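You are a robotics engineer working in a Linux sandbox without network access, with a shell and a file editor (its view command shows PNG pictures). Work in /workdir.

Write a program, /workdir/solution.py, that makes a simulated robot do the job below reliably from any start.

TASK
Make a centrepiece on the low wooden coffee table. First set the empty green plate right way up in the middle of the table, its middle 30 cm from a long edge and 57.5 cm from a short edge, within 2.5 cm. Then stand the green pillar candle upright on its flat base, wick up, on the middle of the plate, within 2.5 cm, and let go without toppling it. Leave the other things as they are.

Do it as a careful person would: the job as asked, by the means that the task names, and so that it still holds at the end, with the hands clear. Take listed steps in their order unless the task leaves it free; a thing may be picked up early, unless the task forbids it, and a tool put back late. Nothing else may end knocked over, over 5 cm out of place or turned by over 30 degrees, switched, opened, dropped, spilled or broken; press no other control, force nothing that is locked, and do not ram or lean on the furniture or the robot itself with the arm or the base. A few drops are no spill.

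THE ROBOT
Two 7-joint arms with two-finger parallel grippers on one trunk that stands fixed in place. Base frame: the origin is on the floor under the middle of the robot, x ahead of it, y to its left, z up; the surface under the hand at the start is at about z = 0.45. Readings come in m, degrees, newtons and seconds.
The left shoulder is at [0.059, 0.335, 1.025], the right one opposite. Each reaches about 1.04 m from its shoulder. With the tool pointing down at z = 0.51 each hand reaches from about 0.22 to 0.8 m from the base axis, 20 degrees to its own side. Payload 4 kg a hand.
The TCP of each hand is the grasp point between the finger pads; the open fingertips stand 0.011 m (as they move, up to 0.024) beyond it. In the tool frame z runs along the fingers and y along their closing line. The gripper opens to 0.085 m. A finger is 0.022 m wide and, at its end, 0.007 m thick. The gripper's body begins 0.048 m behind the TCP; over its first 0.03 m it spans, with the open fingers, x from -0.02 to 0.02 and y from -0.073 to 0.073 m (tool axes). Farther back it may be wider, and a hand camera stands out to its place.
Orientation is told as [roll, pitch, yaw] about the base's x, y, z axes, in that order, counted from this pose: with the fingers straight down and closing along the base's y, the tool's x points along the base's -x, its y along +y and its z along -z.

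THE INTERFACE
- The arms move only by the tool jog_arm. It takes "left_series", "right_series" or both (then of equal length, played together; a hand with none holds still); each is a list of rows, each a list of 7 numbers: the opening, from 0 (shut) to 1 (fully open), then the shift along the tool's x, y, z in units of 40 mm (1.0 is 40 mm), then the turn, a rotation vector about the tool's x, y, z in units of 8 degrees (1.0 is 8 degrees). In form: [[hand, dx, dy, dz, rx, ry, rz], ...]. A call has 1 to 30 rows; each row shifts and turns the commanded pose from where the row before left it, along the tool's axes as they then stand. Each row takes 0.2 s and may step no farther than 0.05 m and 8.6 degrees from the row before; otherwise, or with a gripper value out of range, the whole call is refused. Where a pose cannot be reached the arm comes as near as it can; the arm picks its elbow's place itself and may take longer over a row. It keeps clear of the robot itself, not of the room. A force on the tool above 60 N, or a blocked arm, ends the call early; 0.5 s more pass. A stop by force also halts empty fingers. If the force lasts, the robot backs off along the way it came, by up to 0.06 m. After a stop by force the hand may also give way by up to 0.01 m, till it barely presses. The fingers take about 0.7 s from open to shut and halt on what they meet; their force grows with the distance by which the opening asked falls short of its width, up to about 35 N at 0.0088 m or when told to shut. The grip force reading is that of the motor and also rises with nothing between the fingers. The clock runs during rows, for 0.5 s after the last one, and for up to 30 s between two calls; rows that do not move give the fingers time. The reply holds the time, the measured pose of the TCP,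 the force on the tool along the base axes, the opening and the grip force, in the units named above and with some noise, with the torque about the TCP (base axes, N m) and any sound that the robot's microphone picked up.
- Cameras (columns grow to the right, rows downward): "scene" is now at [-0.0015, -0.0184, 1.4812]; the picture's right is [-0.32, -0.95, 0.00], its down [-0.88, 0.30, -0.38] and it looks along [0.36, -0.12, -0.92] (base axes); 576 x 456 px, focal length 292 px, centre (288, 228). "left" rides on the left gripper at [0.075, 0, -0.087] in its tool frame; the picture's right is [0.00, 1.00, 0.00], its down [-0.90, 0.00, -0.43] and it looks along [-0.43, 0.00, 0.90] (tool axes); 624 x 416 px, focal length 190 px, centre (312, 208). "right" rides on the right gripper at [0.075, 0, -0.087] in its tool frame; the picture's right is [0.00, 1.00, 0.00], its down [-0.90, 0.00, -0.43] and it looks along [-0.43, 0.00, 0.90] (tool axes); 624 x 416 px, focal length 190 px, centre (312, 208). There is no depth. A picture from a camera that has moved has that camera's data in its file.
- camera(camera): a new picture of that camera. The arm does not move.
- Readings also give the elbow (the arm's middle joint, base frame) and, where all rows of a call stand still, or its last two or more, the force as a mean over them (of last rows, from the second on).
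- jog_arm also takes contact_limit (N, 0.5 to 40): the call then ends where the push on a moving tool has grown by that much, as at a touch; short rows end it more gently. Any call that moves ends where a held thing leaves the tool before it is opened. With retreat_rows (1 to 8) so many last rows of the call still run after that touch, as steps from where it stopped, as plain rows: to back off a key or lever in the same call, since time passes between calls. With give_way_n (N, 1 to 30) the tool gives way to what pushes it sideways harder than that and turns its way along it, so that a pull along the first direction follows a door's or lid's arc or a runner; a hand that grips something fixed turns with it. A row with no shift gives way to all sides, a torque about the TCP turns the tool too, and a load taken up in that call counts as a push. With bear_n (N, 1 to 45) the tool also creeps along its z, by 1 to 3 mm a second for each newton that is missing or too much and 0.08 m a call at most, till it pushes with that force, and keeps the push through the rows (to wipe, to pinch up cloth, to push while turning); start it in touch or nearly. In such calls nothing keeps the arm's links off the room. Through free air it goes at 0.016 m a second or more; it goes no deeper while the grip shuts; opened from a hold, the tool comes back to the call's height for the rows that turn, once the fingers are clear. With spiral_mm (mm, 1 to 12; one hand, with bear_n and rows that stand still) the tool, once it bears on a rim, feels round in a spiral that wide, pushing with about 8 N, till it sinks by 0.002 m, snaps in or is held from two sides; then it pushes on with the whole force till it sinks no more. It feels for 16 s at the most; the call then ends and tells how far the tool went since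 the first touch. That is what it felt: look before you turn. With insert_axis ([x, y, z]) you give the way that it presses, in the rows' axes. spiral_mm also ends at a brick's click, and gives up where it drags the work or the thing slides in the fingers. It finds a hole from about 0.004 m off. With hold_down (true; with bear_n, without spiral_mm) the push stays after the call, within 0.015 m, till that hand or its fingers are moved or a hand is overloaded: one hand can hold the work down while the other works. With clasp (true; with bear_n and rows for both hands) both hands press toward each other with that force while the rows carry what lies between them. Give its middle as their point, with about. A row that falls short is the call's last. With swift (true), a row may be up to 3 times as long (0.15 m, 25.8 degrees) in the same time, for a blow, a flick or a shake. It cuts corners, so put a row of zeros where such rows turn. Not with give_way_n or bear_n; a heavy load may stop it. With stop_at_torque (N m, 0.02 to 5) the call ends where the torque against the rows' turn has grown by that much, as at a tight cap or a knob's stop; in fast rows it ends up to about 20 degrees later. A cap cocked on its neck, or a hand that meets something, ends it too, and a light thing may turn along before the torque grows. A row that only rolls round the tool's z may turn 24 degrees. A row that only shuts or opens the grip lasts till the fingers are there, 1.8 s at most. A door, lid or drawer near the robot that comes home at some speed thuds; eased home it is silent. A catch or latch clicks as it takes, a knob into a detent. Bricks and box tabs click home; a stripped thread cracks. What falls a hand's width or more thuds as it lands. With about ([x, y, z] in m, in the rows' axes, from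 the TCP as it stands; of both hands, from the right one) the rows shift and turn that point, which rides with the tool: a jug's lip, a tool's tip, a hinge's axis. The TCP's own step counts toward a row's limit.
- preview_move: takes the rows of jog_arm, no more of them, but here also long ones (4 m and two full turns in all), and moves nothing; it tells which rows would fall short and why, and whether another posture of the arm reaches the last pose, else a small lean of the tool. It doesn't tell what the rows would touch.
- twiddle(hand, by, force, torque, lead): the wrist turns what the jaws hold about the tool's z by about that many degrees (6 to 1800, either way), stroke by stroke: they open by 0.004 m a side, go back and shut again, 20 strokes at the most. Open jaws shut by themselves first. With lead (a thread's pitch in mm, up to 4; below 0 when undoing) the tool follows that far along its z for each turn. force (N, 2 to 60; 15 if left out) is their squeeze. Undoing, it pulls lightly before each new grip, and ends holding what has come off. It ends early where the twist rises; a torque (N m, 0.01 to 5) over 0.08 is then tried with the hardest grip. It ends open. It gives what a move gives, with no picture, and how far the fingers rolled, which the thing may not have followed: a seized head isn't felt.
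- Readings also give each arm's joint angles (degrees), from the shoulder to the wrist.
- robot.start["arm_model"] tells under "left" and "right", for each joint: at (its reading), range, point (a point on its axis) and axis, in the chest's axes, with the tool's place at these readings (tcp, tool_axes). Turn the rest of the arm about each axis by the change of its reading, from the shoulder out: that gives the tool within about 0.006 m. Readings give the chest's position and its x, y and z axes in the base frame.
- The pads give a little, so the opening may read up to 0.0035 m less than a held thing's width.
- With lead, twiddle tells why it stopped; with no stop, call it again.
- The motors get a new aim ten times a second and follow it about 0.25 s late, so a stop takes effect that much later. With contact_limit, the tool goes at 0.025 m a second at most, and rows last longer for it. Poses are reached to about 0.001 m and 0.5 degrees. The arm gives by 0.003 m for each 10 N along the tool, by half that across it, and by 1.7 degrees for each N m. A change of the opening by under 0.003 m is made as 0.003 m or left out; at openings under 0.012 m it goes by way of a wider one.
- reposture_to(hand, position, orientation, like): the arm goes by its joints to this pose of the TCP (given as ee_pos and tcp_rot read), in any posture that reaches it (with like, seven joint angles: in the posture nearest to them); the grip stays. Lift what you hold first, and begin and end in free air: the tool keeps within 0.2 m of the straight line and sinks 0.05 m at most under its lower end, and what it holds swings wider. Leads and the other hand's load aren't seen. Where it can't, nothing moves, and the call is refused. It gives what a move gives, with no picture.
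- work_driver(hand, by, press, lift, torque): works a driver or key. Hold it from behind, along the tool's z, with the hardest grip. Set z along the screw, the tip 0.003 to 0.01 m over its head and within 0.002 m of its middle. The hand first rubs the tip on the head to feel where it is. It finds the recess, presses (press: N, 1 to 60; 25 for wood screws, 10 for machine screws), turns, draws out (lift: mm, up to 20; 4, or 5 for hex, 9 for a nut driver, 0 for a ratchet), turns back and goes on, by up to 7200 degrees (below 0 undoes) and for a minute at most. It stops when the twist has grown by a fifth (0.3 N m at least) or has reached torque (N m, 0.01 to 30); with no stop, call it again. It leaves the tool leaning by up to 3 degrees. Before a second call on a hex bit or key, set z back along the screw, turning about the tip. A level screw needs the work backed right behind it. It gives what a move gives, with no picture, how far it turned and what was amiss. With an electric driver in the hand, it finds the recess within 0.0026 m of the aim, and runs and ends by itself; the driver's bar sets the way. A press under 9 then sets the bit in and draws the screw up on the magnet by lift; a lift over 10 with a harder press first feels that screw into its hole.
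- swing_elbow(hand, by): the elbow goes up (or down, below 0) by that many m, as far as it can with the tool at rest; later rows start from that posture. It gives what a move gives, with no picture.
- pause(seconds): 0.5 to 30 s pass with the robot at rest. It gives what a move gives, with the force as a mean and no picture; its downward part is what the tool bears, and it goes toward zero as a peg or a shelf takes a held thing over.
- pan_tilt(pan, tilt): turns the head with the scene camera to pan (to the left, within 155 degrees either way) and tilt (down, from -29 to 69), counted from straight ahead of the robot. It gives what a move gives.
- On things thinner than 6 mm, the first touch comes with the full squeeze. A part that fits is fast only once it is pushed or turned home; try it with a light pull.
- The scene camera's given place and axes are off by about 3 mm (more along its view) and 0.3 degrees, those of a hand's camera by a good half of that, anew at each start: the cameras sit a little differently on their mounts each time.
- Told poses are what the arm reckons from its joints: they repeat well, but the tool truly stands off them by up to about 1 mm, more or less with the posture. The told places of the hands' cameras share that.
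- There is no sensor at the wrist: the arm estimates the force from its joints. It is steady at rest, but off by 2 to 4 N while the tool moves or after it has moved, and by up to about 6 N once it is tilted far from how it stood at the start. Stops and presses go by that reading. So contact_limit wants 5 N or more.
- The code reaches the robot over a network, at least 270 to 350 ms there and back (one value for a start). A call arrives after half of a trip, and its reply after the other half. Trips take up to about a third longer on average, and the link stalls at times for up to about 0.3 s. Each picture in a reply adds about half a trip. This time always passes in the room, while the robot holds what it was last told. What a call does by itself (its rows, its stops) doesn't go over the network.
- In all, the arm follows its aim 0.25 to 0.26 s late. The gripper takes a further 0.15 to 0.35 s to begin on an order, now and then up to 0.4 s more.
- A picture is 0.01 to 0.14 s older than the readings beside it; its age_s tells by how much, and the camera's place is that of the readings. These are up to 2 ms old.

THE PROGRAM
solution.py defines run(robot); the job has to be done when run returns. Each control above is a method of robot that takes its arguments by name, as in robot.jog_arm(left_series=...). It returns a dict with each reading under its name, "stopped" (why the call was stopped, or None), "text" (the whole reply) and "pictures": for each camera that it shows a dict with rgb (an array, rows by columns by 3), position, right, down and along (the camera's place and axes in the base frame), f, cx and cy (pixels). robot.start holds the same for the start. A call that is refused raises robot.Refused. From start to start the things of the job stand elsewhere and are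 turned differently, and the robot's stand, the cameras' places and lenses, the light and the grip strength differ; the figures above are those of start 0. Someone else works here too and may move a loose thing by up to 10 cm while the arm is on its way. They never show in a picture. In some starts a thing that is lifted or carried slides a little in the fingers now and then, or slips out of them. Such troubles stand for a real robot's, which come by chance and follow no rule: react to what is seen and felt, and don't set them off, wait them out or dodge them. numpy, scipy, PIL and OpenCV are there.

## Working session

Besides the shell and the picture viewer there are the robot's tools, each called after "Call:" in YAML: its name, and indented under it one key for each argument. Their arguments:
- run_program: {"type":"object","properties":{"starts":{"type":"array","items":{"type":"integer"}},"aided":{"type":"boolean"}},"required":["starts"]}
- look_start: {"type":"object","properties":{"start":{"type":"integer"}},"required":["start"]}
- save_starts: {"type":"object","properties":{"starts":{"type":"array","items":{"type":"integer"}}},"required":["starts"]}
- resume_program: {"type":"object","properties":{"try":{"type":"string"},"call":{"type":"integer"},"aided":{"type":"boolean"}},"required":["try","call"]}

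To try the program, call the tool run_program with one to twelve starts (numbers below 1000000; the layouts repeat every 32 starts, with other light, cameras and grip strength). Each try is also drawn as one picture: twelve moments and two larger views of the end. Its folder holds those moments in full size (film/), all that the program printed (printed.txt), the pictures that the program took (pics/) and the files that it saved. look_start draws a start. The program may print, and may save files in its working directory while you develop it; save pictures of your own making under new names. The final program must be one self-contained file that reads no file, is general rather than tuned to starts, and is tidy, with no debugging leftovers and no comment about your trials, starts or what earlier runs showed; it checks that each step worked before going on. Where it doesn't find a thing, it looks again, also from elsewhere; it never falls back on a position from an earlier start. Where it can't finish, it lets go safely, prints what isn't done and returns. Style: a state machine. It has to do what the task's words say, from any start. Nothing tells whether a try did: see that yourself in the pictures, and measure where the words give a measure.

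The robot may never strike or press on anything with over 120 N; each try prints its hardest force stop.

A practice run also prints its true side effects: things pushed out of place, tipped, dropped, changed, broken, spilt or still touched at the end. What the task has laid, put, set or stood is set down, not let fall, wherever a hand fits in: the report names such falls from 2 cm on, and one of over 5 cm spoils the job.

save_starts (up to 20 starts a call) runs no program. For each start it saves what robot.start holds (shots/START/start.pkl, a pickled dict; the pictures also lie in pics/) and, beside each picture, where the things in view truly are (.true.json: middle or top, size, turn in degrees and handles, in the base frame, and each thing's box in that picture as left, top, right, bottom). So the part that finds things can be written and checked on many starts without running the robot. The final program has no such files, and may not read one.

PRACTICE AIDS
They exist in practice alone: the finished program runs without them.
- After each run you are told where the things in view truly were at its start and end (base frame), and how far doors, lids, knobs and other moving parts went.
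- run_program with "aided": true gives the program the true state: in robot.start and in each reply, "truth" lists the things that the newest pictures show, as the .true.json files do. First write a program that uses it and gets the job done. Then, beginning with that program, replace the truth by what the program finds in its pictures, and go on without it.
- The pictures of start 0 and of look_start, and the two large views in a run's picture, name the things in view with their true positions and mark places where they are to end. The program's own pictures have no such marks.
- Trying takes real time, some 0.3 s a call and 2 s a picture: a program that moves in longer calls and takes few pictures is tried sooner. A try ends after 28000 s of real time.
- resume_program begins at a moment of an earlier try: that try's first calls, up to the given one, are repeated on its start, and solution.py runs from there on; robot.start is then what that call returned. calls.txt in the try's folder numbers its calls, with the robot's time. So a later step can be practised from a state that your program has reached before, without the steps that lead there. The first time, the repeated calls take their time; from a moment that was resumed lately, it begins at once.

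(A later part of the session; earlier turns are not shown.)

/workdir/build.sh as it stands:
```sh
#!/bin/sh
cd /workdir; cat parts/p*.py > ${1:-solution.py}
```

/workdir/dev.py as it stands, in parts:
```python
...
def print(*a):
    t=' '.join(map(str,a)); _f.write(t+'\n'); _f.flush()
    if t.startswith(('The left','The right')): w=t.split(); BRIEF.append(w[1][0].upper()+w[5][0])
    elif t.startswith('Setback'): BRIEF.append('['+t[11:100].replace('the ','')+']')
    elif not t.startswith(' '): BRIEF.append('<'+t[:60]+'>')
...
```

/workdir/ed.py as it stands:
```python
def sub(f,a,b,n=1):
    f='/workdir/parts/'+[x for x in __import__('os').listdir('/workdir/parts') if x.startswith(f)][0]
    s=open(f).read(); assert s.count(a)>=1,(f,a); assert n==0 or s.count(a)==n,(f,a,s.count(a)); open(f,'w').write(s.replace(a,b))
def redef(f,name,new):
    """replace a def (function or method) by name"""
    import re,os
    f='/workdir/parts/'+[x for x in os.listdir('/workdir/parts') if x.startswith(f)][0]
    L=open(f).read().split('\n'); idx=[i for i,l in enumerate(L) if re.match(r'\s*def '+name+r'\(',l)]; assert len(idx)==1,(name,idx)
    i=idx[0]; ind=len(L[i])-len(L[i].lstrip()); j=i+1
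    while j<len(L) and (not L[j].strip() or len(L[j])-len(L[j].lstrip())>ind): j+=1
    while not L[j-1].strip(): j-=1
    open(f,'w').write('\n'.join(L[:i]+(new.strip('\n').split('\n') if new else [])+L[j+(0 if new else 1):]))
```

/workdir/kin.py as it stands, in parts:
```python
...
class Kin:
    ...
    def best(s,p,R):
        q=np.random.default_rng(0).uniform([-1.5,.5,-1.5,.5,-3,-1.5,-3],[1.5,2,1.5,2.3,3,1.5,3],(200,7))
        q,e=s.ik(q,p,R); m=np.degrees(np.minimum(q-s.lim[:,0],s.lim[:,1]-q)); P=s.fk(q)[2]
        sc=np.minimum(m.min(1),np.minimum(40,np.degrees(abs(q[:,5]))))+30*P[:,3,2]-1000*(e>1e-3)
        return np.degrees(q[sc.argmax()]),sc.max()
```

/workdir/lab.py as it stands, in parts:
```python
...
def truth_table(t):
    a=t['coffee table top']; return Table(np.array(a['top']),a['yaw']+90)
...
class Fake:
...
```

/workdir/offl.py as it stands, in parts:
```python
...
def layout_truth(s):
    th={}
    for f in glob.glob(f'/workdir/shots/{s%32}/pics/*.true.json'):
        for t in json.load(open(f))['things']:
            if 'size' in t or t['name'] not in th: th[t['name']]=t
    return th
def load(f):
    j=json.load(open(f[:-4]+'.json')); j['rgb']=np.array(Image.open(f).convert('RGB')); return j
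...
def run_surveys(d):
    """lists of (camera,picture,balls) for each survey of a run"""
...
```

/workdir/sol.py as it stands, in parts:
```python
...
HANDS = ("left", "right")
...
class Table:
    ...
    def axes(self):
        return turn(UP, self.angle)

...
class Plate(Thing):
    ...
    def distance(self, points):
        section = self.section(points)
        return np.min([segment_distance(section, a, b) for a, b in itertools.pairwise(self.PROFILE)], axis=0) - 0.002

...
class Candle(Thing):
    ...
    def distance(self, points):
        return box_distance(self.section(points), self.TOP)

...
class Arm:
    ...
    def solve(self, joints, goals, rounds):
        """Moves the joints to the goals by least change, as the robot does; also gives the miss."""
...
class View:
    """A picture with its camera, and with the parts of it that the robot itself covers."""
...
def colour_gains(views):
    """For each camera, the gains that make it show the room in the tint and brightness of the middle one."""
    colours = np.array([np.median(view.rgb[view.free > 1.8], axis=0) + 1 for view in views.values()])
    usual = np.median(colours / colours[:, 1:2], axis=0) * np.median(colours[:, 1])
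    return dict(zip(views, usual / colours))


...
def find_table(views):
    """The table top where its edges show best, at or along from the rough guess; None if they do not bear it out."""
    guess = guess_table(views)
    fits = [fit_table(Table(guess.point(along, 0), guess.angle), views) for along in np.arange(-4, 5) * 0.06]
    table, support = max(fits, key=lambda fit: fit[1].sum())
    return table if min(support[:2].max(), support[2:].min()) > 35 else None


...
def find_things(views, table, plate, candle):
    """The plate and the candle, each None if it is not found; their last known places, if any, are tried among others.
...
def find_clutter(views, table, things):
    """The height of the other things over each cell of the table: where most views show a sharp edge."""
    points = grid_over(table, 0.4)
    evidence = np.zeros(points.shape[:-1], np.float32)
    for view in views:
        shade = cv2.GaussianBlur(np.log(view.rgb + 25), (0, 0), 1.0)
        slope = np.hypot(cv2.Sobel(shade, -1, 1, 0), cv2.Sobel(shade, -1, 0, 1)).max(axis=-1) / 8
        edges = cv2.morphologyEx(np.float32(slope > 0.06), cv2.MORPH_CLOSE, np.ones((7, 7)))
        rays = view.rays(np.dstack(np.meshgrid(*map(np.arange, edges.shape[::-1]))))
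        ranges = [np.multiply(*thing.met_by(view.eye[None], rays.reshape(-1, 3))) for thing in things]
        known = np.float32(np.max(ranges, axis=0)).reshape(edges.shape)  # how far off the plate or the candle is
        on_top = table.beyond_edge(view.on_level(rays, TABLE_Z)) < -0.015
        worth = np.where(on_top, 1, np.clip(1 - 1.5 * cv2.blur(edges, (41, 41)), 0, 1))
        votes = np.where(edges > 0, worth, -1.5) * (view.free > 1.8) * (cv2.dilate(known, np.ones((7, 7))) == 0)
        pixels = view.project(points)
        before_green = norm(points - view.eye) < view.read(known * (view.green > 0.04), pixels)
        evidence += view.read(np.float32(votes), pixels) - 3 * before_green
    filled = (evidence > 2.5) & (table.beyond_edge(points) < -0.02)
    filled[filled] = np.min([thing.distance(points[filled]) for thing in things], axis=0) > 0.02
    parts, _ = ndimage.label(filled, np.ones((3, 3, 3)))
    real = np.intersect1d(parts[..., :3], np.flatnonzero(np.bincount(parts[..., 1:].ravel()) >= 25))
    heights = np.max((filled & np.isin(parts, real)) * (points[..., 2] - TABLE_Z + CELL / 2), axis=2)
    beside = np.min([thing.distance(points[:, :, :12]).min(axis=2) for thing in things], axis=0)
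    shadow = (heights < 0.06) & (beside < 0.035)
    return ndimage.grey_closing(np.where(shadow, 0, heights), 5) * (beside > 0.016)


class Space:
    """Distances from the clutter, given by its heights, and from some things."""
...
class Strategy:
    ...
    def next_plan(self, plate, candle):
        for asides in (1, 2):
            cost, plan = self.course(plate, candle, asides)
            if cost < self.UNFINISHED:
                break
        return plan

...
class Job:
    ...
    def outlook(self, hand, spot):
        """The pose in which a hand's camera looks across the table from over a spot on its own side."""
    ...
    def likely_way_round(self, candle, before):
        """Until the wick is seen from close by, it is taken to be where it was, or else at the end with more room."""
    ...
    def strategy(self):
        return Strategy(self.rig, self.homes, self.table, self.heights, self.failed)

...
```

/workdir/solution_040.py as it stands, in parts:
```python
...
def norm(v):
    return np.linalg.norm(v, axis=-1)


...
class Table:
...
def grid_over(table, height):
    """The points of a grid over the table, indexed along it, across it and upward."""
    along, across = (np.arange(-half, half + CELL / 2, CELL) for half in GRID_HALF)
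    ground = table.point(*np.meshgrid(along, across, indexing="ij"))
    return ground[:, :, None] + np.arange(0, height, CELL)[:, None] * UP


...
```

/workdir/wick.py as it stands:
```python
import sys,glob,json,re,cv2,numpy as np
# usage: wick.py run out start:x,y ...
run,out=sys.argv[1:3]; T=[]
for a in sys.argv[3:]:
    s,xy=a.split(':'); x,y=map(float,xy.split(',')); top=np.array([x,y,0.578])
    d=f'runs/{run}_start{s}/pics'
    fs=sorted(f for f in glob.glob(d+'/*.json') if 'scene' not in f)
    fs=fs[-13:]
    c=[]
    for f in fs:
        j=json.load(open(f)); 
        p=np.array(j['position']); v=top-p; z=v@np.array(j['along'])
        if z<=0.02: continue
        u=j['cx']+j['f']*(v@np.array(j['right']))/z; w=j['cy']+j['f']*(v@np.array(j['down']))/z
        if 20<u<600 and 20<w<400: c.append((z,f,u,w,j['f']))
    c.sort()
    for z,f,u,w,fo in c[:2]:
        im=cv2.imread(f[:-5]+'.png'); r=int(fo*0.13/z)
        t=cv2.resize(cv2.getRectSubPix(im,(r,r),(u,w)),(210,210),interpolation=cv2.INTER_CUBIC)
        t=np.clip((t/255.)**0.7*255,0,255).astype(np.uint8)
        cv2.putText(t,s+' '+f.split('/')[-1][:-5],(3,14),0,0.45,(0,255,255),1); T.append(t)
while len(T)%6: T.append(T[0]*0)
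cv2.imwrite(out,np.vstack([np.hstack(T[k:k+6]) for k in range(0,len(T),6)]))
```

```bash
cd /workdir && cat > t_nut.py <<'E'
from offl import *
import sys
np.set_printoptions(suppress=True,precision=3,linewidth=150)
def lever(tt):
    # true lever in table axes, from layout 15
    t15=truth_table(layout_truth(15)); pts=np.linspace([0.605,-0.53,0.501],[0.648,-0.53,0.73],8)
    loc=(pts-t15.middle)@t15.axes; return loc@tt.axes.T+tt.middle
for d in sys.argv[1:]:
    s=int(d.split('start')[1]); tt=truth_table(layout_truth(s)); L=lever(tt); P=C=None; out=[]
    for k,S in enumerate(run_surveys(d)):
        if k==0: G=colour_gains({c:View(p,*b) for c,p,b in S[-3:]})
        V=[View(p,*b,G[c]) for c,p,b in S]
        if k==0: t=find_table(V)
        P,C=find_things(V,t,P,C); H=find_clutter(V,t,(P,C)); out.append(Space(t,H).distance(L))
    print(s,'tip',L[-1],'map distance at true lever points (low..tip), per survey'); print((np.array(out)*1000).round())
E
python t_nut.py runs/041_start3023 runs/034_start1039 runs/040_start2023; python - <<'E'
import cv2,numpy as np
T=[cv2.resize(cv2.imread('/workdir/runs/041_start3023/film/'+f)[90:330,220:540],None,fx=2,fy=2,interpolation=cv2.INTER_CUBIC) for f in('03_183s.png','04_243s.png','05_288s.png','06_355s.png')]
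cv2.imwrite('/workdir/v/t.png',np.vstack([np.hstack(T[:2]),np.hstack(T[2:])]))
E
```

```text
3023 tip [ 0.648 -0.53   0.73 ] map distance at true lever points (low..tip), per survey
[[-5. -5. -5. -5. -5. -5. 10. 36.]
 [-5. -5. -5. -5. -5. -2. 10. 36.]
 [-5. -5. -5. -5. -5. -2. 16. 46.]
 [-5. -5. -5. -5. -5.  2.  6. 31.]
 [-5. -5. -5. -5. -5. -2. 11. 40.]
 [-5. -5. -5. -5. -5.  2. 10. 36.]]
1039 tip [ 0.648 -0.53   0.73 ] map distance at true lever points (low..tip), per survey
[[-5. -5. -4. -5. -5. -1. 25. 57.]
 [-5. -5. -4. -5. -5. -0. 28. 59.]
 [-5. -5. -4. -5. -5. -0. 25. 57.]
 [-5. -5. -5. -5. -5. -0. 26. 58.]
 [-5. -5. -4. -5. -5.  2. 19. 49.]]
2023 tip [ 0.698 -0.58   0.73 ] map distance at true lever points (low..tip), per survey
[[-5. -5. -5. -5. -5. -1.  8. 27.]
 [-5. -5. -5. -5. -5. -1. 11. 36.]
 [-5. -5. -4. -5. -4. -1. 11. 36.]]
```

View /workdir/v/t.png

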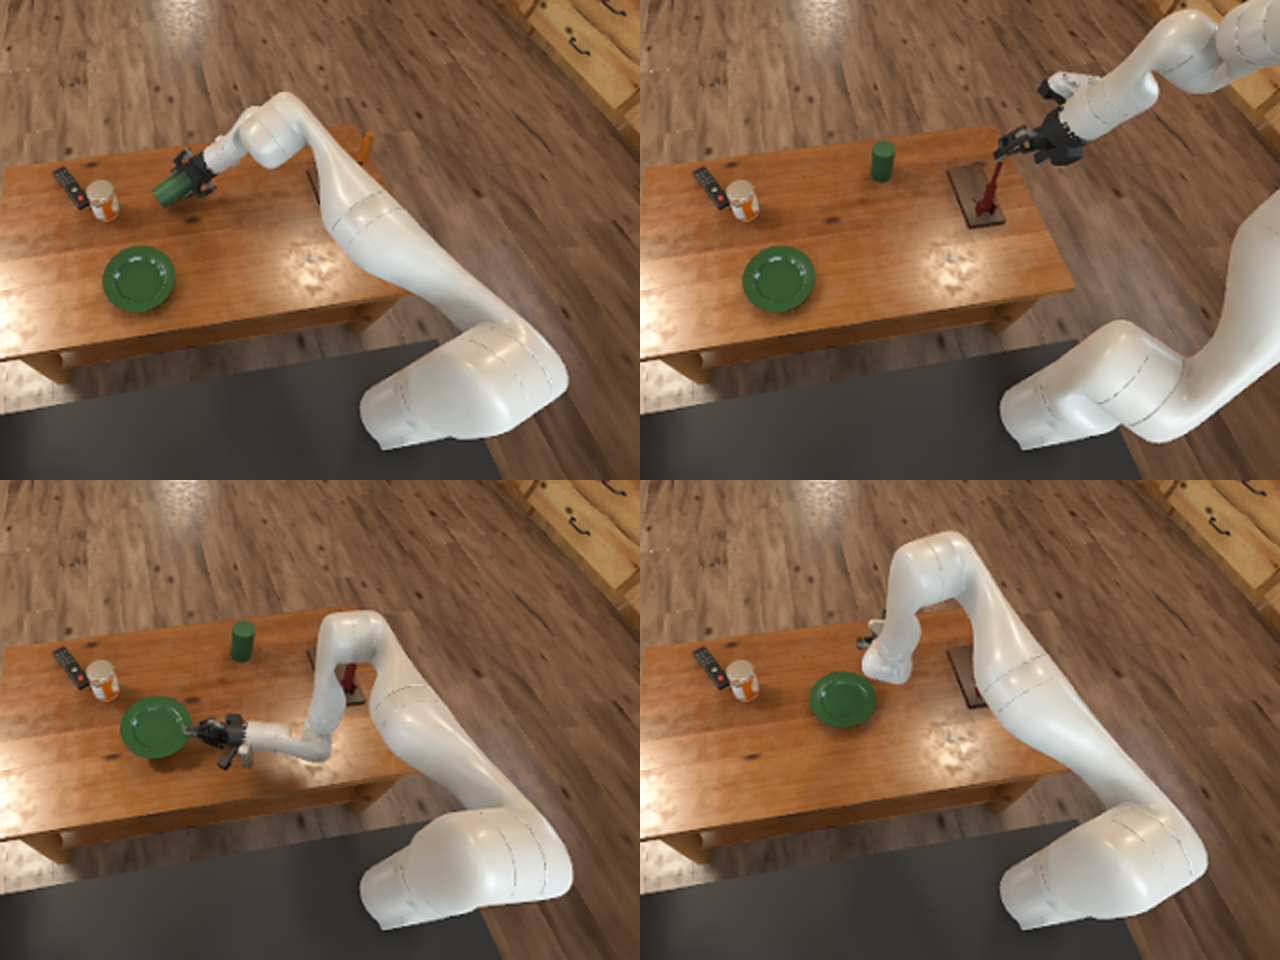

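```bash
cd /workdir; cat > t_nut2.py <<'E'
from offl import *
import sys
part=int(sys.argv[1]); cv2.setNumThreads(1); out=[]; seen=set()
for d in sorted(glob.glob('runs/03[245]_start*')+glob.glob('runs/04*_start*')):
    s=int(d.split('start')[1])
    if s in seen: continue
    seen.add(s)
    if len(seen)%2!=part: continue
    P=C=None
    for k,S in zip(range(2),run_surveys(d)):
        if k==0: G=colour_gains({c:View(p,*b) for c,p,b in S[-3:]})
        V=[View(p,*b,G[c]) for c,p,b in S]
        if k==0: t=find_table(V)
        if s==1057 and k: break
        P,C=find_things(V,t,P,C); out.append((s,k,t.middle,t.angle,find_clutter(V,t,(P,C)),(P.centre,P.axis),(C.centre,C.axis)))
pickle.dump(out,open(f'maps{part}.pkl','wb'))
E
export OMP_NUM_THREADS=1 OPENBLAS_NUM_THREADS=1; time (for p in 0 1; do python t_nut2.py $p > o$p.txt 2>&1 & done; wait); cat o0.txt o1.txt
cat > t_nut3.py <<'E'
from offl import *
np.set_printoptions(suppress=True,precision=0,linewidth=150)
M=pickle.load(open('maps0.pkl','rb'))+pickle.load(open('maps1.pkl','rb'))
t15=truth_table(layout_truth(15)); loc=(np.linspace([0.605,-0.53,0.501],[0.648,-0.53,0.73],8)-t15.middle)@t15.axes
def grow(H,a,n): return np.maximum(H,ndimage.grey_dilation(np.where(H>0.15,H+a,0),n))
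rows={}
for s,k,m,a,H,P,C in M:
    t=Table(m,a); best=None
    for sg in(1,-1):
        L=(loc*[sg,sg,1])@t.axes.T+m; e=Space(t,H).distance(L)[:3].sum()
        if best is None or e<best[0]: best=(e,L)
    L=best[1]; far=norm(grid_over(t,.01)[:,:,0,:2]-L[4,:2])>.12
    rows.setdefault('max height near/far',[]).append([H[~far].max()*1000,H[far].max()*1000])
    for key,HH in(('none',H),('.05,3',grow(H,.05,3)),('.06,5',grow(H,.06,5)),('.08,5',grow(H,.08,5))): rows.setdefault(key,[]).append([Space(t,HH).distance(L).max()*1000])
for k,v in rows.items(): print(k,len(v),np.percentile(v,[0,10,50,90,100],axis=0).T)
print([(m[0],m[1],round(r[0])) for m,r in zip(M,rows['.06,5']) if r[0]>10])
E
python t_nut3.py
```

```text
max height near/far 101 [[215. 245. 255. 285. 305.]
 [ 75. 125. 135. 155. 155.]]
none 101 [[-5.  3. 27. 39. 66.]]
.05,3 101 [[-5. -5. -5. -5. 15.]]
.06,5 101 [[-5. -5. -5. -5.  5.]]
.08,5 101 [[-5. -5. -5. -5. -5.]]
[]
real	2m28.013s
user	4m34.063s
sys	0m9.964s
```

```bash
cd /workdir && grep -n "grey_closing" parts/p5*.py && python - <<'E'
from ed import *
sub('p5','''    return ndimage.grey_closing(np.where(shadow, 0, heights), 5) * (beside > 0.016)
''','''    heights = ndimage.grey_closing(np.where(shadow, 0, heights), 5)
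    tips = ndimage.grey_dilation((heights + 0.06) * (heights > 0.17), 5)  # few views show where a tall thing ends
    return np.maximum(heights, tips) * (beside > 0.016)
''')
E
cat > t_plan2.py <<'E'
from offl import *
import sys
part=int(sys.argv[1]); M=pickle.load(open(f'maps{part}.pkl','rb')); job=Job(Fake(dict(_st))); rig=job.rig; R=[]; seen=set()
for s,k,m,a,H,P,C in M:
    if (s%32,k) in seen: continue
    seen.add((s%32,k))
    job.table=t=Table(m,a); P,C=Plate(*P),Candle(*C)
    for h in HANDS:
        job.homes[h]=q=rig.arms[h].solve(job.HOME_POSTURE,job.outlook(h,job.HOME),20)[0][0]; rig.readings[h+'_joint angles']=np.degrees(q)
    row=[s,k]
    for HH in (H,np.maximum(H,ndimage.grey_dilation((H+.06)*(H>.17),5))):
        job.heights=HH; p=job.strategy().next_plan(P,job.likely_way_round(C,None)); row.append(np.inf if p is None else p.cost)
    R.append(row); print(np.round(row,1),flush=True)
E
python -c "import lab"; export OMP_NUM_THREADS=1 OPENBLAS_NUM_THREADS=1; time (for p in 0 1; do timeout 560 python t_plan2.py $p > o$p.txt 2>&1 & done; wait); cat o0.txt o1.txt | tr -d '[]' | awk '{n++; if($3=="inf"||$4=="inf"||$4-$3>1.5) print; else {a+=$3;b+=$4;c++}} END{print n,"scenes; mean cost old/new",a/c,b/c}'
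```

```text
40:    return ndimage.grey_closing(np.where(shadow, 0, heights), 5) * (beside > 0.016)
  File "/workdir/t_plan2.py", line 3, in <module>
  File "/workdir/t_plan2.py", line 3, in <module>
10 scenes; mean cost old/new 0 0
real	0m0.451s
user	0m0.734s
sys	0m0.135s
```

```bash
cd /workdir && cat o0.txt; sed -i 's/^import sys$/import sys\nfrom offl import _st/' t_plan2.py; export OMP_NUM_THREADS=1 OPENBLAS_NUM_THREADS=1; time (for p in 0 1; do timeout 560 python t_plan2.py $p > o$p.txt 2>&1 & done; wait); cat o0.txt o1.txt | tr -d '[]' | awk '{n++; if($3=="inf"||$4=="inf"||$4-$3>1.5) print; else {a+=$3;b+=$4;c++}} END{print n,"scenes; mean cost old/new",a/c,b/c}'
```

```text
Traceback (most recent call last):
  File "/workdir/t_plan2.py", line 3, in <module>
    part=int(sys.argv[1]); M=pickle.load(open(f'maps{part}.pkl','rb')); job=Job(Fake(dict(_st))); rig=job.rig; R=[]; seen=set()
                                                                                          ^^^
NameError: name '_st' is not defined
75 scenes; mean cost old/new 3.656 3.676
real	9m20.009s
user	18m18.456s
sys	0m8.118s
```

```bash
cd /workdir && ./build.sh && python -c "import solution" && awk 'length>120' solution.py; diff solution_040.py solution.py; cp solution.py solution_v3.py; grep -n "#" solution.py | grep -v "# -" | cut -c1-130
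```

```text
822c822,824
<     return ndimage.grey_closing(np.where(shadow, 0, heights), 5) * (beside > 0.016)
---
>     heights = ndimage.grey_closing(np.where(shadow, 0, heights), 5)
>     tips = ndimage.grey_dilation((heights + 0.06) * (heights > 0.17), 5)  # few views show where a tall thing ends
>     return np.maximum(heights, tips) * (beside > 0.016)
25:# The sizes of the things; where they are is found in the pictures.
461:        balanced = np.minimum(picture["rgb"] * gains, 255 * gains.min())  # glare stays white
589:EDGE_SHRINK = 0.33  # pixels by which a dark thing on bright wood looks too small
808:        known = np.float32(np.max(ranges, axis=0)).reshape(edges.shape)  # how far off the plate or the candle is
823:    tips = ndimage.grey_dilation((heights + 0.06) * (heights > 0.17), 5)  # few views show where a tall thing ends
871:    style: int         # grips of one style hold the thing alike
872:    gap: float         # the opening with which the hand comes
873:    hover: np.ndarray  # from here the hand looks at the thing
875:    grasp: np.ndarray  # here the fingers shut
877:    held: Thing        # the lifted thing, in the tool's axes
879:    cradle: float = 0.0  # if given, the thing is lifted loosely in this opening, and only then squeezed
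908:        short = max(-0.002, top_edge - 0.043)  # keeps the palm off that edge
1029:        straight = np.degrees(np.abs(trail[..., 5])).min(axis=-1)  # a straight wrist has to spin to turn the tool
1060:            dip = self.random.choice([0, 1.0, 1.3])  # lets a thing hang under the hand while it is turned over
1128:    UNFINISHED = 50  # the cost of each step of the job for which no way is found
1208:    HOME = (0.52, 0.46)  # where a hand's camera rests, ahead of the robot and to its own side
1217:        self.heights = None      # of the clutter
1218:        self.wicks = {}          # how much of a wick the candle's supposed "top" and "base" have shown
1219:        self.homes = {}          # the postures in which the arms rest
1220:        self.failed = []         # holds that did not work
1221:        self.way_out = []        # poses through which the working hand can back away
1223:        self.may_divert = False  # whether the held thing may still be stood aside after a setback
1224:        self.surveys = self.fruitless = 0  # in all, and since a move was last planned
```

Call:
run_program:
  starts: [4000,4002,4004,4006,4007,4011,4012,4015,4019,4020,4026,4047]
  aided: false

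```text
start 4000: the program ran to its end; ended at 321 s after 216 calls; force stops 0; side effects: none; picture: runs/042_start4000/film.png
truly, at the start (base frame, m): side plate middle [0.525, 0.03, 0.461], turned -46.0 degrees; coffee table top top [0.477, -0.159, 0.45], turned -45.0 degrees; pillar candle middle [0.538, -0.183, 0.483], turned -46.0 degrees
truly, at the end (base frame, m): side plate middle [0.474, -0.154, 0.461], turned -48.0 degrees; coffee table top top [0.477, -0.159, 0.45], turned -45.0 degrees; pillar candle middle [0.472, -0.154, 0.515], turned 45.0 degrees; lever nutcracker lever middle [0.176, -0.431, 0.62], turned to 0.0 degrees (shut 0.0, open 75.0)
truly, parts that move: lever nutcracker lever turns from 0 (shut) to 75 (open) degrees: 0 at the start, 0 to 0 on the way, 0 at the end; television remote power key slides from 0 (shut) to 3 (open) mm: -0 at the start, -0 to -0 on the way, -0 at the end; television remote channel key slides from 0 (shut) to 3 (open) mm: -0 at the start, -0 to -0 on the way, -0 at the end
The right hand moves the candle to [ 0.334 -0.299  0.51 ].
The left hand moves the plate to [ 0.475 -0.157  0.461].
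The left hand moves the candle to [ 0.472 -0.153  0.515].
The centrepiece is made.

start 4002: the program ran to its end; ended at 283 s after 189 calls; force stops 0; side effects: none; picture: runs/042_start4002/film.png
truly, at the start (base frame, m): side plate middle [0.562, -0.032, 0.461], turned 123.0 degrees; coffee table top top [0.548, -0.159, 0.45], turned -45.0 degrees; pillar candle middle [0.758, -0.033, 0.483], turned -46.0 degrees
truly, at the end (base frame, m): side plate middle [0.547, -0.154, 0.461], turned 123.0 degrees; coffee table top top [0.548, -0.159, 0.45], turned -45.0 degrees; pillar candle middle [0.55, -0.153, 0.515], turned -146.0 degrees; lever nutcracker lever middle [0.247, -0.431, 0.62], turned to 0.0 degrees (shut 0.0, open 75.0)
truly, parts that move: lever nutcracker lever turns from 0 (shut) to 75 (open) degrees: 0 at the start, 0 to 0 on the way, 0 at the end; television remote power key slides from 0 (shut) to 3 (open) mm: -0 at the start, -0 to -0 on the way, -0 at the end; television remote channel key slides from 0 (shut) to 3 (open) mm: -0 at the start, -0 to -0 on the way, -0 at the end
The left hand moves the plate to [ 0.548 -0.158  0.461].
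Setback in REACH: the plate is no longer where it was.
The left hand moves the plate to [ 0.548 -0.158  0.461].
The right hand moves the candle to [ 0.548 -0.155  0.515].
The centrepiece is made.

start 4004: the program ran to its end; ended at 346 s after 218 calls; force stops 0; side effects: none; picture: runs/042_start4004/film.png
truly, at the start (base frame, m): side plate middle [0.604, 0.079, 0.461], turned 129.0 degrees; coffee table top top [0.583, -0.124, 0.45], turned -45.0 degrees; pillar candle middle [0.675, -0.111, 0.483], turned -46.0 degrees
truly, at the end (base frame, m): side plate middle [0.584, -0.127, 0.461], turned 130.0 degrees; coffee table top top [0.583, -0.124, 0.45], turned -45.0 degrees; pillar candle middle [0.585, -0.125, 0.515], turned -152.0 degrees; lever nutcracker lever middle [0.282, -0.395, 0.62], turned to 0.0 degrees (shut 0.0, open 75.0)
truly, parts that move: lever nutcracker lever turns from 0 (shut) to 75 (open) degrees: 0 at the start, 0 to 0 on the way, 0 at the end; television remote channel key slides from 0 (shut) to 3 (open) mm: -0 at the start, -0 to -0 on the way, -0 at the end; television remote power key slides from 0 (shut) to 3 (open) mm: -0 at the start, -0 to -0 on the way, -0 at the end
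The right hand moves the candle to [ 0.759 -0.193  0.51 ].
The right hand moves the plate to [ 0.582 -0.122  0.461].
The right hand moves the candle to [ 0.585 -0.125  0.515].
The centrepiece is made.

start 4006: the program ran to its end; ended at 234 s after 153 calls; force stops 0; side effects: none; picture: runs/042_start4006/film.png
truly, at the start (base frame, m): side plate middle [0.658, -0.048, 0.495], turned 93.0 degrees; coffee table top top [0.513, -0.124, 0.45], turned -45.0 degrees; pillar candle middle [0.73, -0.028, 0.482], turned -38.0 degrees
truly, at the end (base frame, m): side plate middle [0.514, -0.121, 0.461], turned 44.0 degrees; coffee table top top [0.513, -0.124, 0.45], turned -45.0 degrees; pillar candle middle [0.513, -0.121, 0.515], turned -180.0 degrees; lever nutcracker lever middle [0.212, -0.395, 0.62], turned to 0.0 degrees (shut 0.0, open 75.0)
truly, parts that move: lever nutcracker lever turns from 0 (shut) to 75 (open) degrees: 0 at the start, 0 to 0 on the way, 0 at the end; television remote power key slides from 0 (shut) to 3 (open) mm: -0 at the start, -0 to -0 on the way, -0 at the end; television remote channel key slides from 0 (shut) to 3 (open) mm: -0 at the start, -0 to -0 on the way, -0 at the end
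The right hand moves the plate to [ 0.51  -0.124  0.461].
The right hand moves the candle to [ 0.512 -0.122  0.515].
The centrepiece is made.

start 4007: the program ran to its end; ended at 240 s after 153 calls; force stops 0; side effects: none; picture: runs/042_start4007/film.png
truly, at the start (base frame, m): side plate middle [0.554, 0.11, 0.461], turned 156.0 degrees; coffee table top top [0.7, -0.175, 0.45], turned 0.0 degrees; pillar candle middle [0.76, 0.089, 0.483], turned -1.0 degrees
truly, at the end (base frame, m): side plate middle [0.701, -0.182, 0.461], turned 126.0 degrees; coffee table top top [0.7, -0.175, 0.45], turned 0.0 degrees; pillar candle middle [0.699, -0.182, 0.515], turned 60.0 degrees; lever nutcracker lever middle [0.679, -0.58, 0.62], turned to 0.0 degrees (shut 0.0, open 75.0)
truly, parts that move: lever nutcracker lever turns from 0 (shut) to 75 (open) degrees: 0 at the start, 0 to 0 on the way, 0 at the end; television remote channel key slides from 0 (shut) to 3 (open) mm: -0 at the start, -0 to -0 on the way, -0 at the end
The right hand moves the plate to [ 0.699 -0.175  0.461].
The right hand moves the candle to [ 0.701 -0.183  0.515].
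The centrepiece is made.

start 4011: the program ran to its end; ended at 211 s after 148 calls; force stops 0; side effects: none; picture: runs/042_start4011/film.png
truly, at the start (base frame, m): side plate middle [0.726, -0.091, 0.461], turned 73.0 degrees; coffee table top top [0.775, 0.1, 0.45], turned 90.0 degrees; pillar candle middle [0.577, 0.065, 0.483], turned 89.0 degrees
truly, at the end (base frame, m): side plate middle [0.776, 0.097, 0.461], turned 89.0 degrees; coffee table top top [0.775, 0.1, 0.45], turned 90.0 degrees; pillar candle middle [0.776, 0.097, 0.515], turned 85.0 degrees
truly, parts that move: television remote power key slides from 0 (shut) to 3 (open) mm: -0 at the start, -0 to -0 on the way, -0 at the end; television remote channel key slides from 0 (shut) to 3 (open) mm: -0 at the start, -0 to -0 on the way, -0 at the end; lever nutcracker lever turns from 0 (shut) to 75 (open) degrees: 0 at the start, 0 to 0 on the way, 0 at the end
The right hand moves the plate to [0.768 0.098 0.461].
The left hand moves the candle to [0.774 0.097 0.515].
The centrepiece is made.

start 4012: the program ran to its end; ended at 415 s after 266 calls; force stops 0; side effects: none; picture: runs/042_start4012/film.png
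truly, at the start (base frame, m): side plate middle [0.572, -0.154, 0.461], turned -170.0 degrees; coffee table top top [0.513, -0.124, 0.45], turned -45.0 degrees; pillar candle middle [0.612, -0.126, 0.497], turned -49.0 degrees
truly, at the end (base frame, m): side plate middle [0.514, -0.122, 0.461], turned -167.0 degrees; coffee table top top [0.513, -0.124, 0.45], turned -45.0 degrees; pillar candle middle [0.512, -0.121, 0.515], turned -178.0 degrees; lever nutcracker lever middle [0.212, -0.395, 0.62], turned to 0.0 degrees (shut 0.0, open 75.0)
truly, parts that move: lever nutcracker lever turns from 0 (shut) to 75 (open) degrees: 0 at the start, 0 to 0 on the way, 0 at the end; television remote channel key slides from 0 (shut) to 3 (open) mm: -0 at the start, -0 to -0 on the way, -0 at the end; television remote power key slides from 0 (shut) to 3 (open) mm: -0 at the start, -0 to -0 on the way, -0 at the end
The right hand moves the candle to [0.513 0.091 0.51 ].
The right hand moves the plate to [ 0.512 -0.121  0.461].
The left hand moves the candle to [ 0.515 -0.12   0.515].
Setback in GRASP: the candle does not sit well in the fingers.
The right hand moves the candle to [ 0.515 -0.12   0.515].
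The centrepiece is made.

start 4015: the program ran to its end; ended at 411 s after 256 calls; force stops 0; side effects: none; picture: runs/042_start4015/film.png
truly, at the start (base frame, m): side plate middle [0.498, 0.067, 0.461], turned 42.0 degrees; coffee table top top [0.65, -0.125, 0.45], turned 0.0 degrees; pillar candle middle [0.71, 0.015, 0.483], turned -1.0 degrees
truly, at the end (base frame, m): side plate middle [0.651, -0.12, 0.461], turned 58.0 degrees; coffee table top top [0.65, -0.125, 0.45], turned 0.0 degrees; pillar candle middle [0.651, -0.12, 0.515], turned 36.0 degrees; lever nutcracker lever middle [0.629, -0.53, 0.62], turned to 0.0 degrees (shut 0.0, open 75.0)
truly, parts that move: lever nutcracker lever turns from 0 (shut) to 75 (open) degrees: 0 at the start, 0 to 0 on the way, 0 at the end; television remote channel key slides from 0 (shut) to 3 (open) mm: -0 at the start, -0 to -0 on the way, -0 at the end
The right hand moves the candle to [ 0.525 -0.303  0.51 ].
The left hand moves the plate to [ 0.65  -0.128  0.461].
Setback in REACH: the plate is no longer where it was.
The left hand moves the plate to [ 0.65  -0.128  0.461].
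The left hand moves the candle to [ 0.651 -0.123  0.515].
The centrepiece is made.

start 4019: the program ran to its end; ended at 338 s after 219 calls; force stops 0; side effects: none; picture: runs/042_start4019/film.png
truly, at the start (base frame, m): side plate middle [0.455, 0.038, 0.461], turned -149.0 degrees; coffee table top top [0.477, -0.159, 0.45], turned -45.0 degrees; pillar candle middle [0.637, -0.083, 0.483], turned -46.0 degrees
truly, at the end (base frame, m): side plate middle [0.479, -0.159, 0.461], turned -163.0 degrees; coffee table top top [0.477, -0.159, 0.45], turned -45.0 degrees; pillar candle middle [0.479, -0.158, 0.515], turned -176.0 degrees; lever nutcracker lever middle [0.176, -0.431, 0.62], turned to 0.0 degrees (shut 0.0, open 75.0)
truly, parts that move: lever nutcracker lever turns from 0 (shut) to 75 (open) degrees: 0 at the start, 0 to 0 on the way, 0 at the end; television remote power key slides from 0 (shut) to 3 (open) mm: -0 at the start, -0 to -0 on the way, -0 at the end; television remote channel key slides from 0 (shut) to 3 (open) mm: -0 at the start, -0 to -0 on the way, -0 at the end
The right hand moves the candle to [ 0.688 -0.157  0.51 ].
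The right hand moves the plate to [ 0.476 -0.157  0.461].
The right hand moves the candle to [ 0.479 -0.158  0.515].
The centrepiece is made.

start 4020: the program ran to its end; ended at 395 s after 256 calls; force stops 0; side effects: none; picture: runs/042_start4020/film.png
truly, at the start (base frame, m): side plate middle [0.433, -0.034, 0.461], turned -45.0 degrees; coffee table top top [0.477, -0.159, 0.45], turned -45.0 degrees; pillar candle middle [0.533, -0.187, 0.483], turned -46.0 degrees; lever nutcracker lever middle [0.176, -0.431, 0.62], turned to 0.0 degrees (shut 0.0, open 75.0)
truly, at the end (base frame, m): side plate middle [0.477, -0.154, 0.461], turned -31.0 degrees; coffee table top top [0.477, -0.159, 0.45], turned -45.0 degrees; pillar candle middle [0.479, -0.155, 0.515], turned 84.0 degrees; lever nutcracker lever middle [0.176, -0.431, 0.62], turned to 0.0 degrees (shut 0.0, open 75.0)
truly, parts that move: lever nutcracker lever turns from 0 (shut) to 75 (open) degrees: 0 at the start, 0 to 0 on the way, 0 at the end; television remote power key slides from 0 (shut) to 3 (open) mm: -0 at the start, -0 to -0 on the way, -0 at the end; television remote channel key slides from 0 (shut) to 3 (open) mm: -0 at the start, -0 to -0 on the way, -0 at the end
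The right hand moves the candle to [ 0.407 -0.371  0.51 ].
The left hand moves the plate to [ 0.478 -0.159  0.461].
Setback in REACH: the plate is no longer where it was.
The left hand moves the plate to [ 0.478 -0.159  0.461].
The right hand moves the candle to [ 0.478 -0.156  0.515].
The centrepiece is made.

start 4026: the program ran to its end; ended at 345 s after 219 calls; force stops 0; side effects: none; picture: runs/042_start4026/film.png
truly, at the start (base frame, m): side plate middle [0.61, 0.096, 0.461], turned -175.0 degrees; coffee table top top [0.548, -0.159, 0.45], turned -45.0 degrees; pillar candle middle [0.701, -0.082, 0.483], turned -46.0 degrees
truly, at the end (base frame, m): side plate middle [0.548, -0.159, 0.461], turned -177.0 degrees; coffee table top top [0.548, -0.159, 0.45], turned -45.0 degrees; pillar candle middle [0.548, -0.163, 0.515], turned 170.0 degrees; lever nutcracker lever middle [0.247, -0.431, 0.62], turned to 0.0 degrees (shut 0.0, open 75.0)
truly, parts that move: lever nutcracker lever turns from 0 (shut) to 75 (open) degrees: 0 at the start, 0 to 0 on the way, 0 at the end; television remote power key slides from 0 (shut) to 3 (open) mm: -0 at the start, -0 to -0 on the way, -0 at the end; television remote channel key slides from 0 (shut) to 3 (open) mm: -0 at the start, -0 to -0 on the way, -0 at the end
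The right hand moves the candle to [ 0.758 -0.16   0.51 ].
The right hand moves the plate to [ 0.546 -0.16   0.461].
The right hand moves the candle to [ 0.547 -0.16   0.515].
The centrepiece is made.

start 4047: the program ran to its end; ended at 334 s after 216 calls; force stops 0; side effects: none; picture: runs/042_start4047/film.png
truly, at the start (base frame, m): side plate middle [0.498, 0.067, 0.461], turned 42.0 degrees; coffee table top top [0.65, -0.125, 0.45], turned 0.0 degrees; pillar candle middle [0.71, 0.015, 0.483], turned -1.0 degrees
truly, at the end (base frame, m): side plate middle [0.643, -0.123, 0.461], turned 58.0 degrees; coffee table top top [0.65, -0.125, 0.45], turned 0.0 degrees; pillar candle middle [0.641, -0.123, 0.515], turned 111.0 degrees; lever nutcracker lever middle [0.629, -0.53, 0.62], turned to 0.0 degrees (shut 0.0, open 75.0)
truly, parts that move: lever nutcracker lever turns from 0 (shut) to 75 (open) degrees: 0 at the start, 0 to 0 on the way, 0 at the end; television remote channel key slides from 0 (shut) to 3 (open) mm: -0 at the start, -0 to -0 on the way, -0 at the end; television remote power key slides from 0 (shut) to 3 (open) mm: -0 at the start, -0 to -0 on the way, -0 at the end
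The right hand moves the candle to [ 0.799 -0.275  0.51 ].
The left hand moves the plate to [ 0.649 -0.125  0.461].
The right hand moves the candle to [ 0.641 -0.123  0.515].
The centrepiece is made.
```

```bash
cd /workdir; cmp solution.py runs/042_start4047/solution.py && echo "solution.py is the build that ran"; python wick.py 042 v/w42.png 4000:0.472,-0.154 4002:0.55,-0.153 4004:0.585,-0.125 4006:0.513,-0.121 4007:0.699,-0.182 4011:0.776,0.097 4012:0.512,-0.121 4015:0.651,-0.12 4019:0.479,-0.158 4020:0.479,-0.155 4026:0.548,-0.163 4047:0.641,-0.123
python - <<'E'
import numpy as np
# table middle, plate, candle at the end (true, from the run report)
D={4000:(.477,-.159,.474,-.154,.472,-.154),4002:(.548,-.159,.547,-.154,.55,-.153),4004:(.583,-.124,.584,-.127,.585,-.125),4006:(.513,-.124,.514,-.121,.513,-.121),4007:(.7,-.175,.701,-.182,.699,-.182),4011:(.775,.1,.776,.097,.776,.097),4012:(.513,-.124,.514,-.122,.512,-.121),4015:(.65,-.125,.651,-.12,.651,-.12),4019:(.477,-.159,.479,-.159,.479,-.158),4020:(.477,-.159,.477,-.154,.479,-.155),4026:(.548,-.159,.548,-.159,.548,-.163),4047:(.65,-.125,.643,-.123,.641,-.123)}
A=np.array(list(D.values())).reshape(-1,3,2); print('max mm plate-table, candle-plate',(np.linalg.norm(np.diff(A,axis=1),axis=2).max(0)*1000).round(1))
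E
grep -nE "open\(|pickle|truth|import os|imwrite" solution.py; grep -h "slipped" runs/03[245]_*/printed.txt runs/04[012]_*/printed.txt | sort | uniq -c; grep -l "slipped" runs/03[245]_*/printed.txt runs/04[012]_*/printed.txt | wc -l
```

```text
solution.py is the build that ran
max mm plate-table, candle-plate [7.3 4. ]
      6 Setback in CARRY: the candle has slipped out of the fingers.
      1 Setback in CARRY: the plate has slipped out of the fingers.
7
```

View /workdir/v/w42.png

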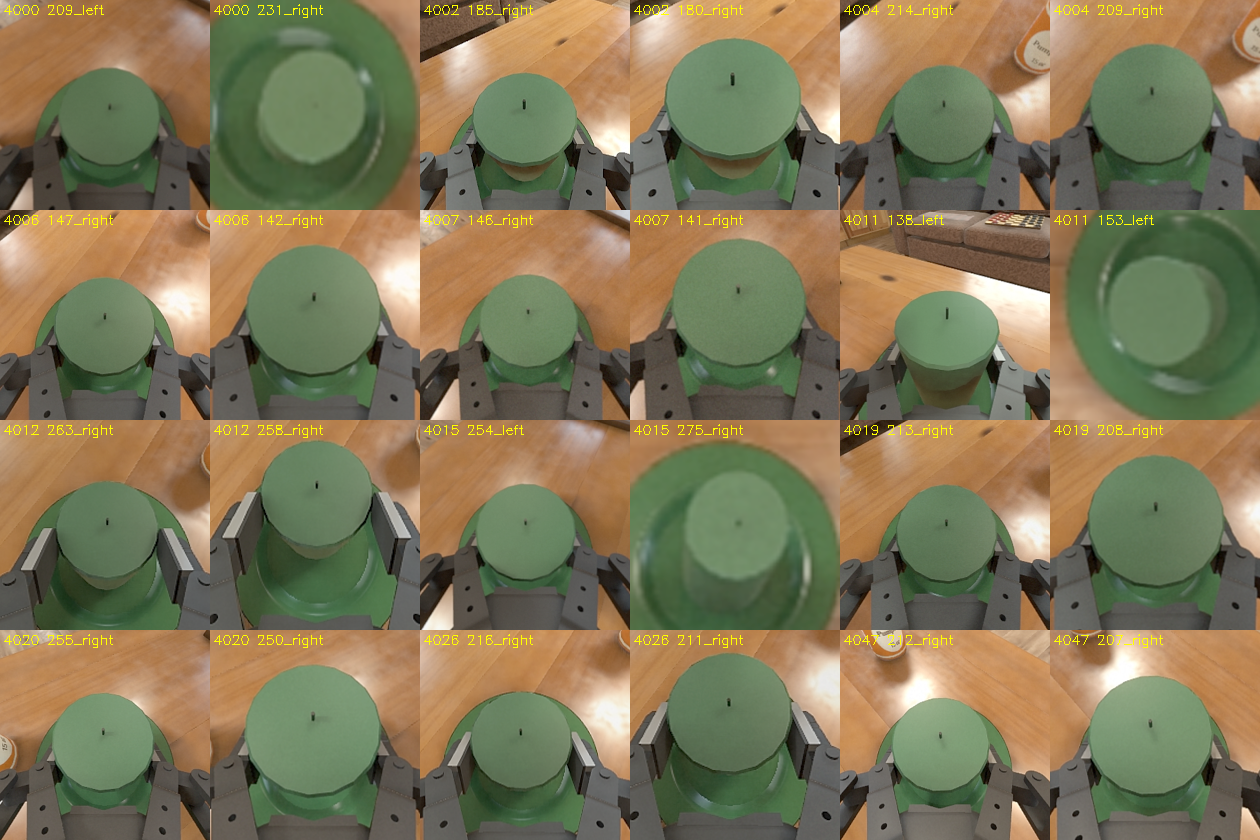

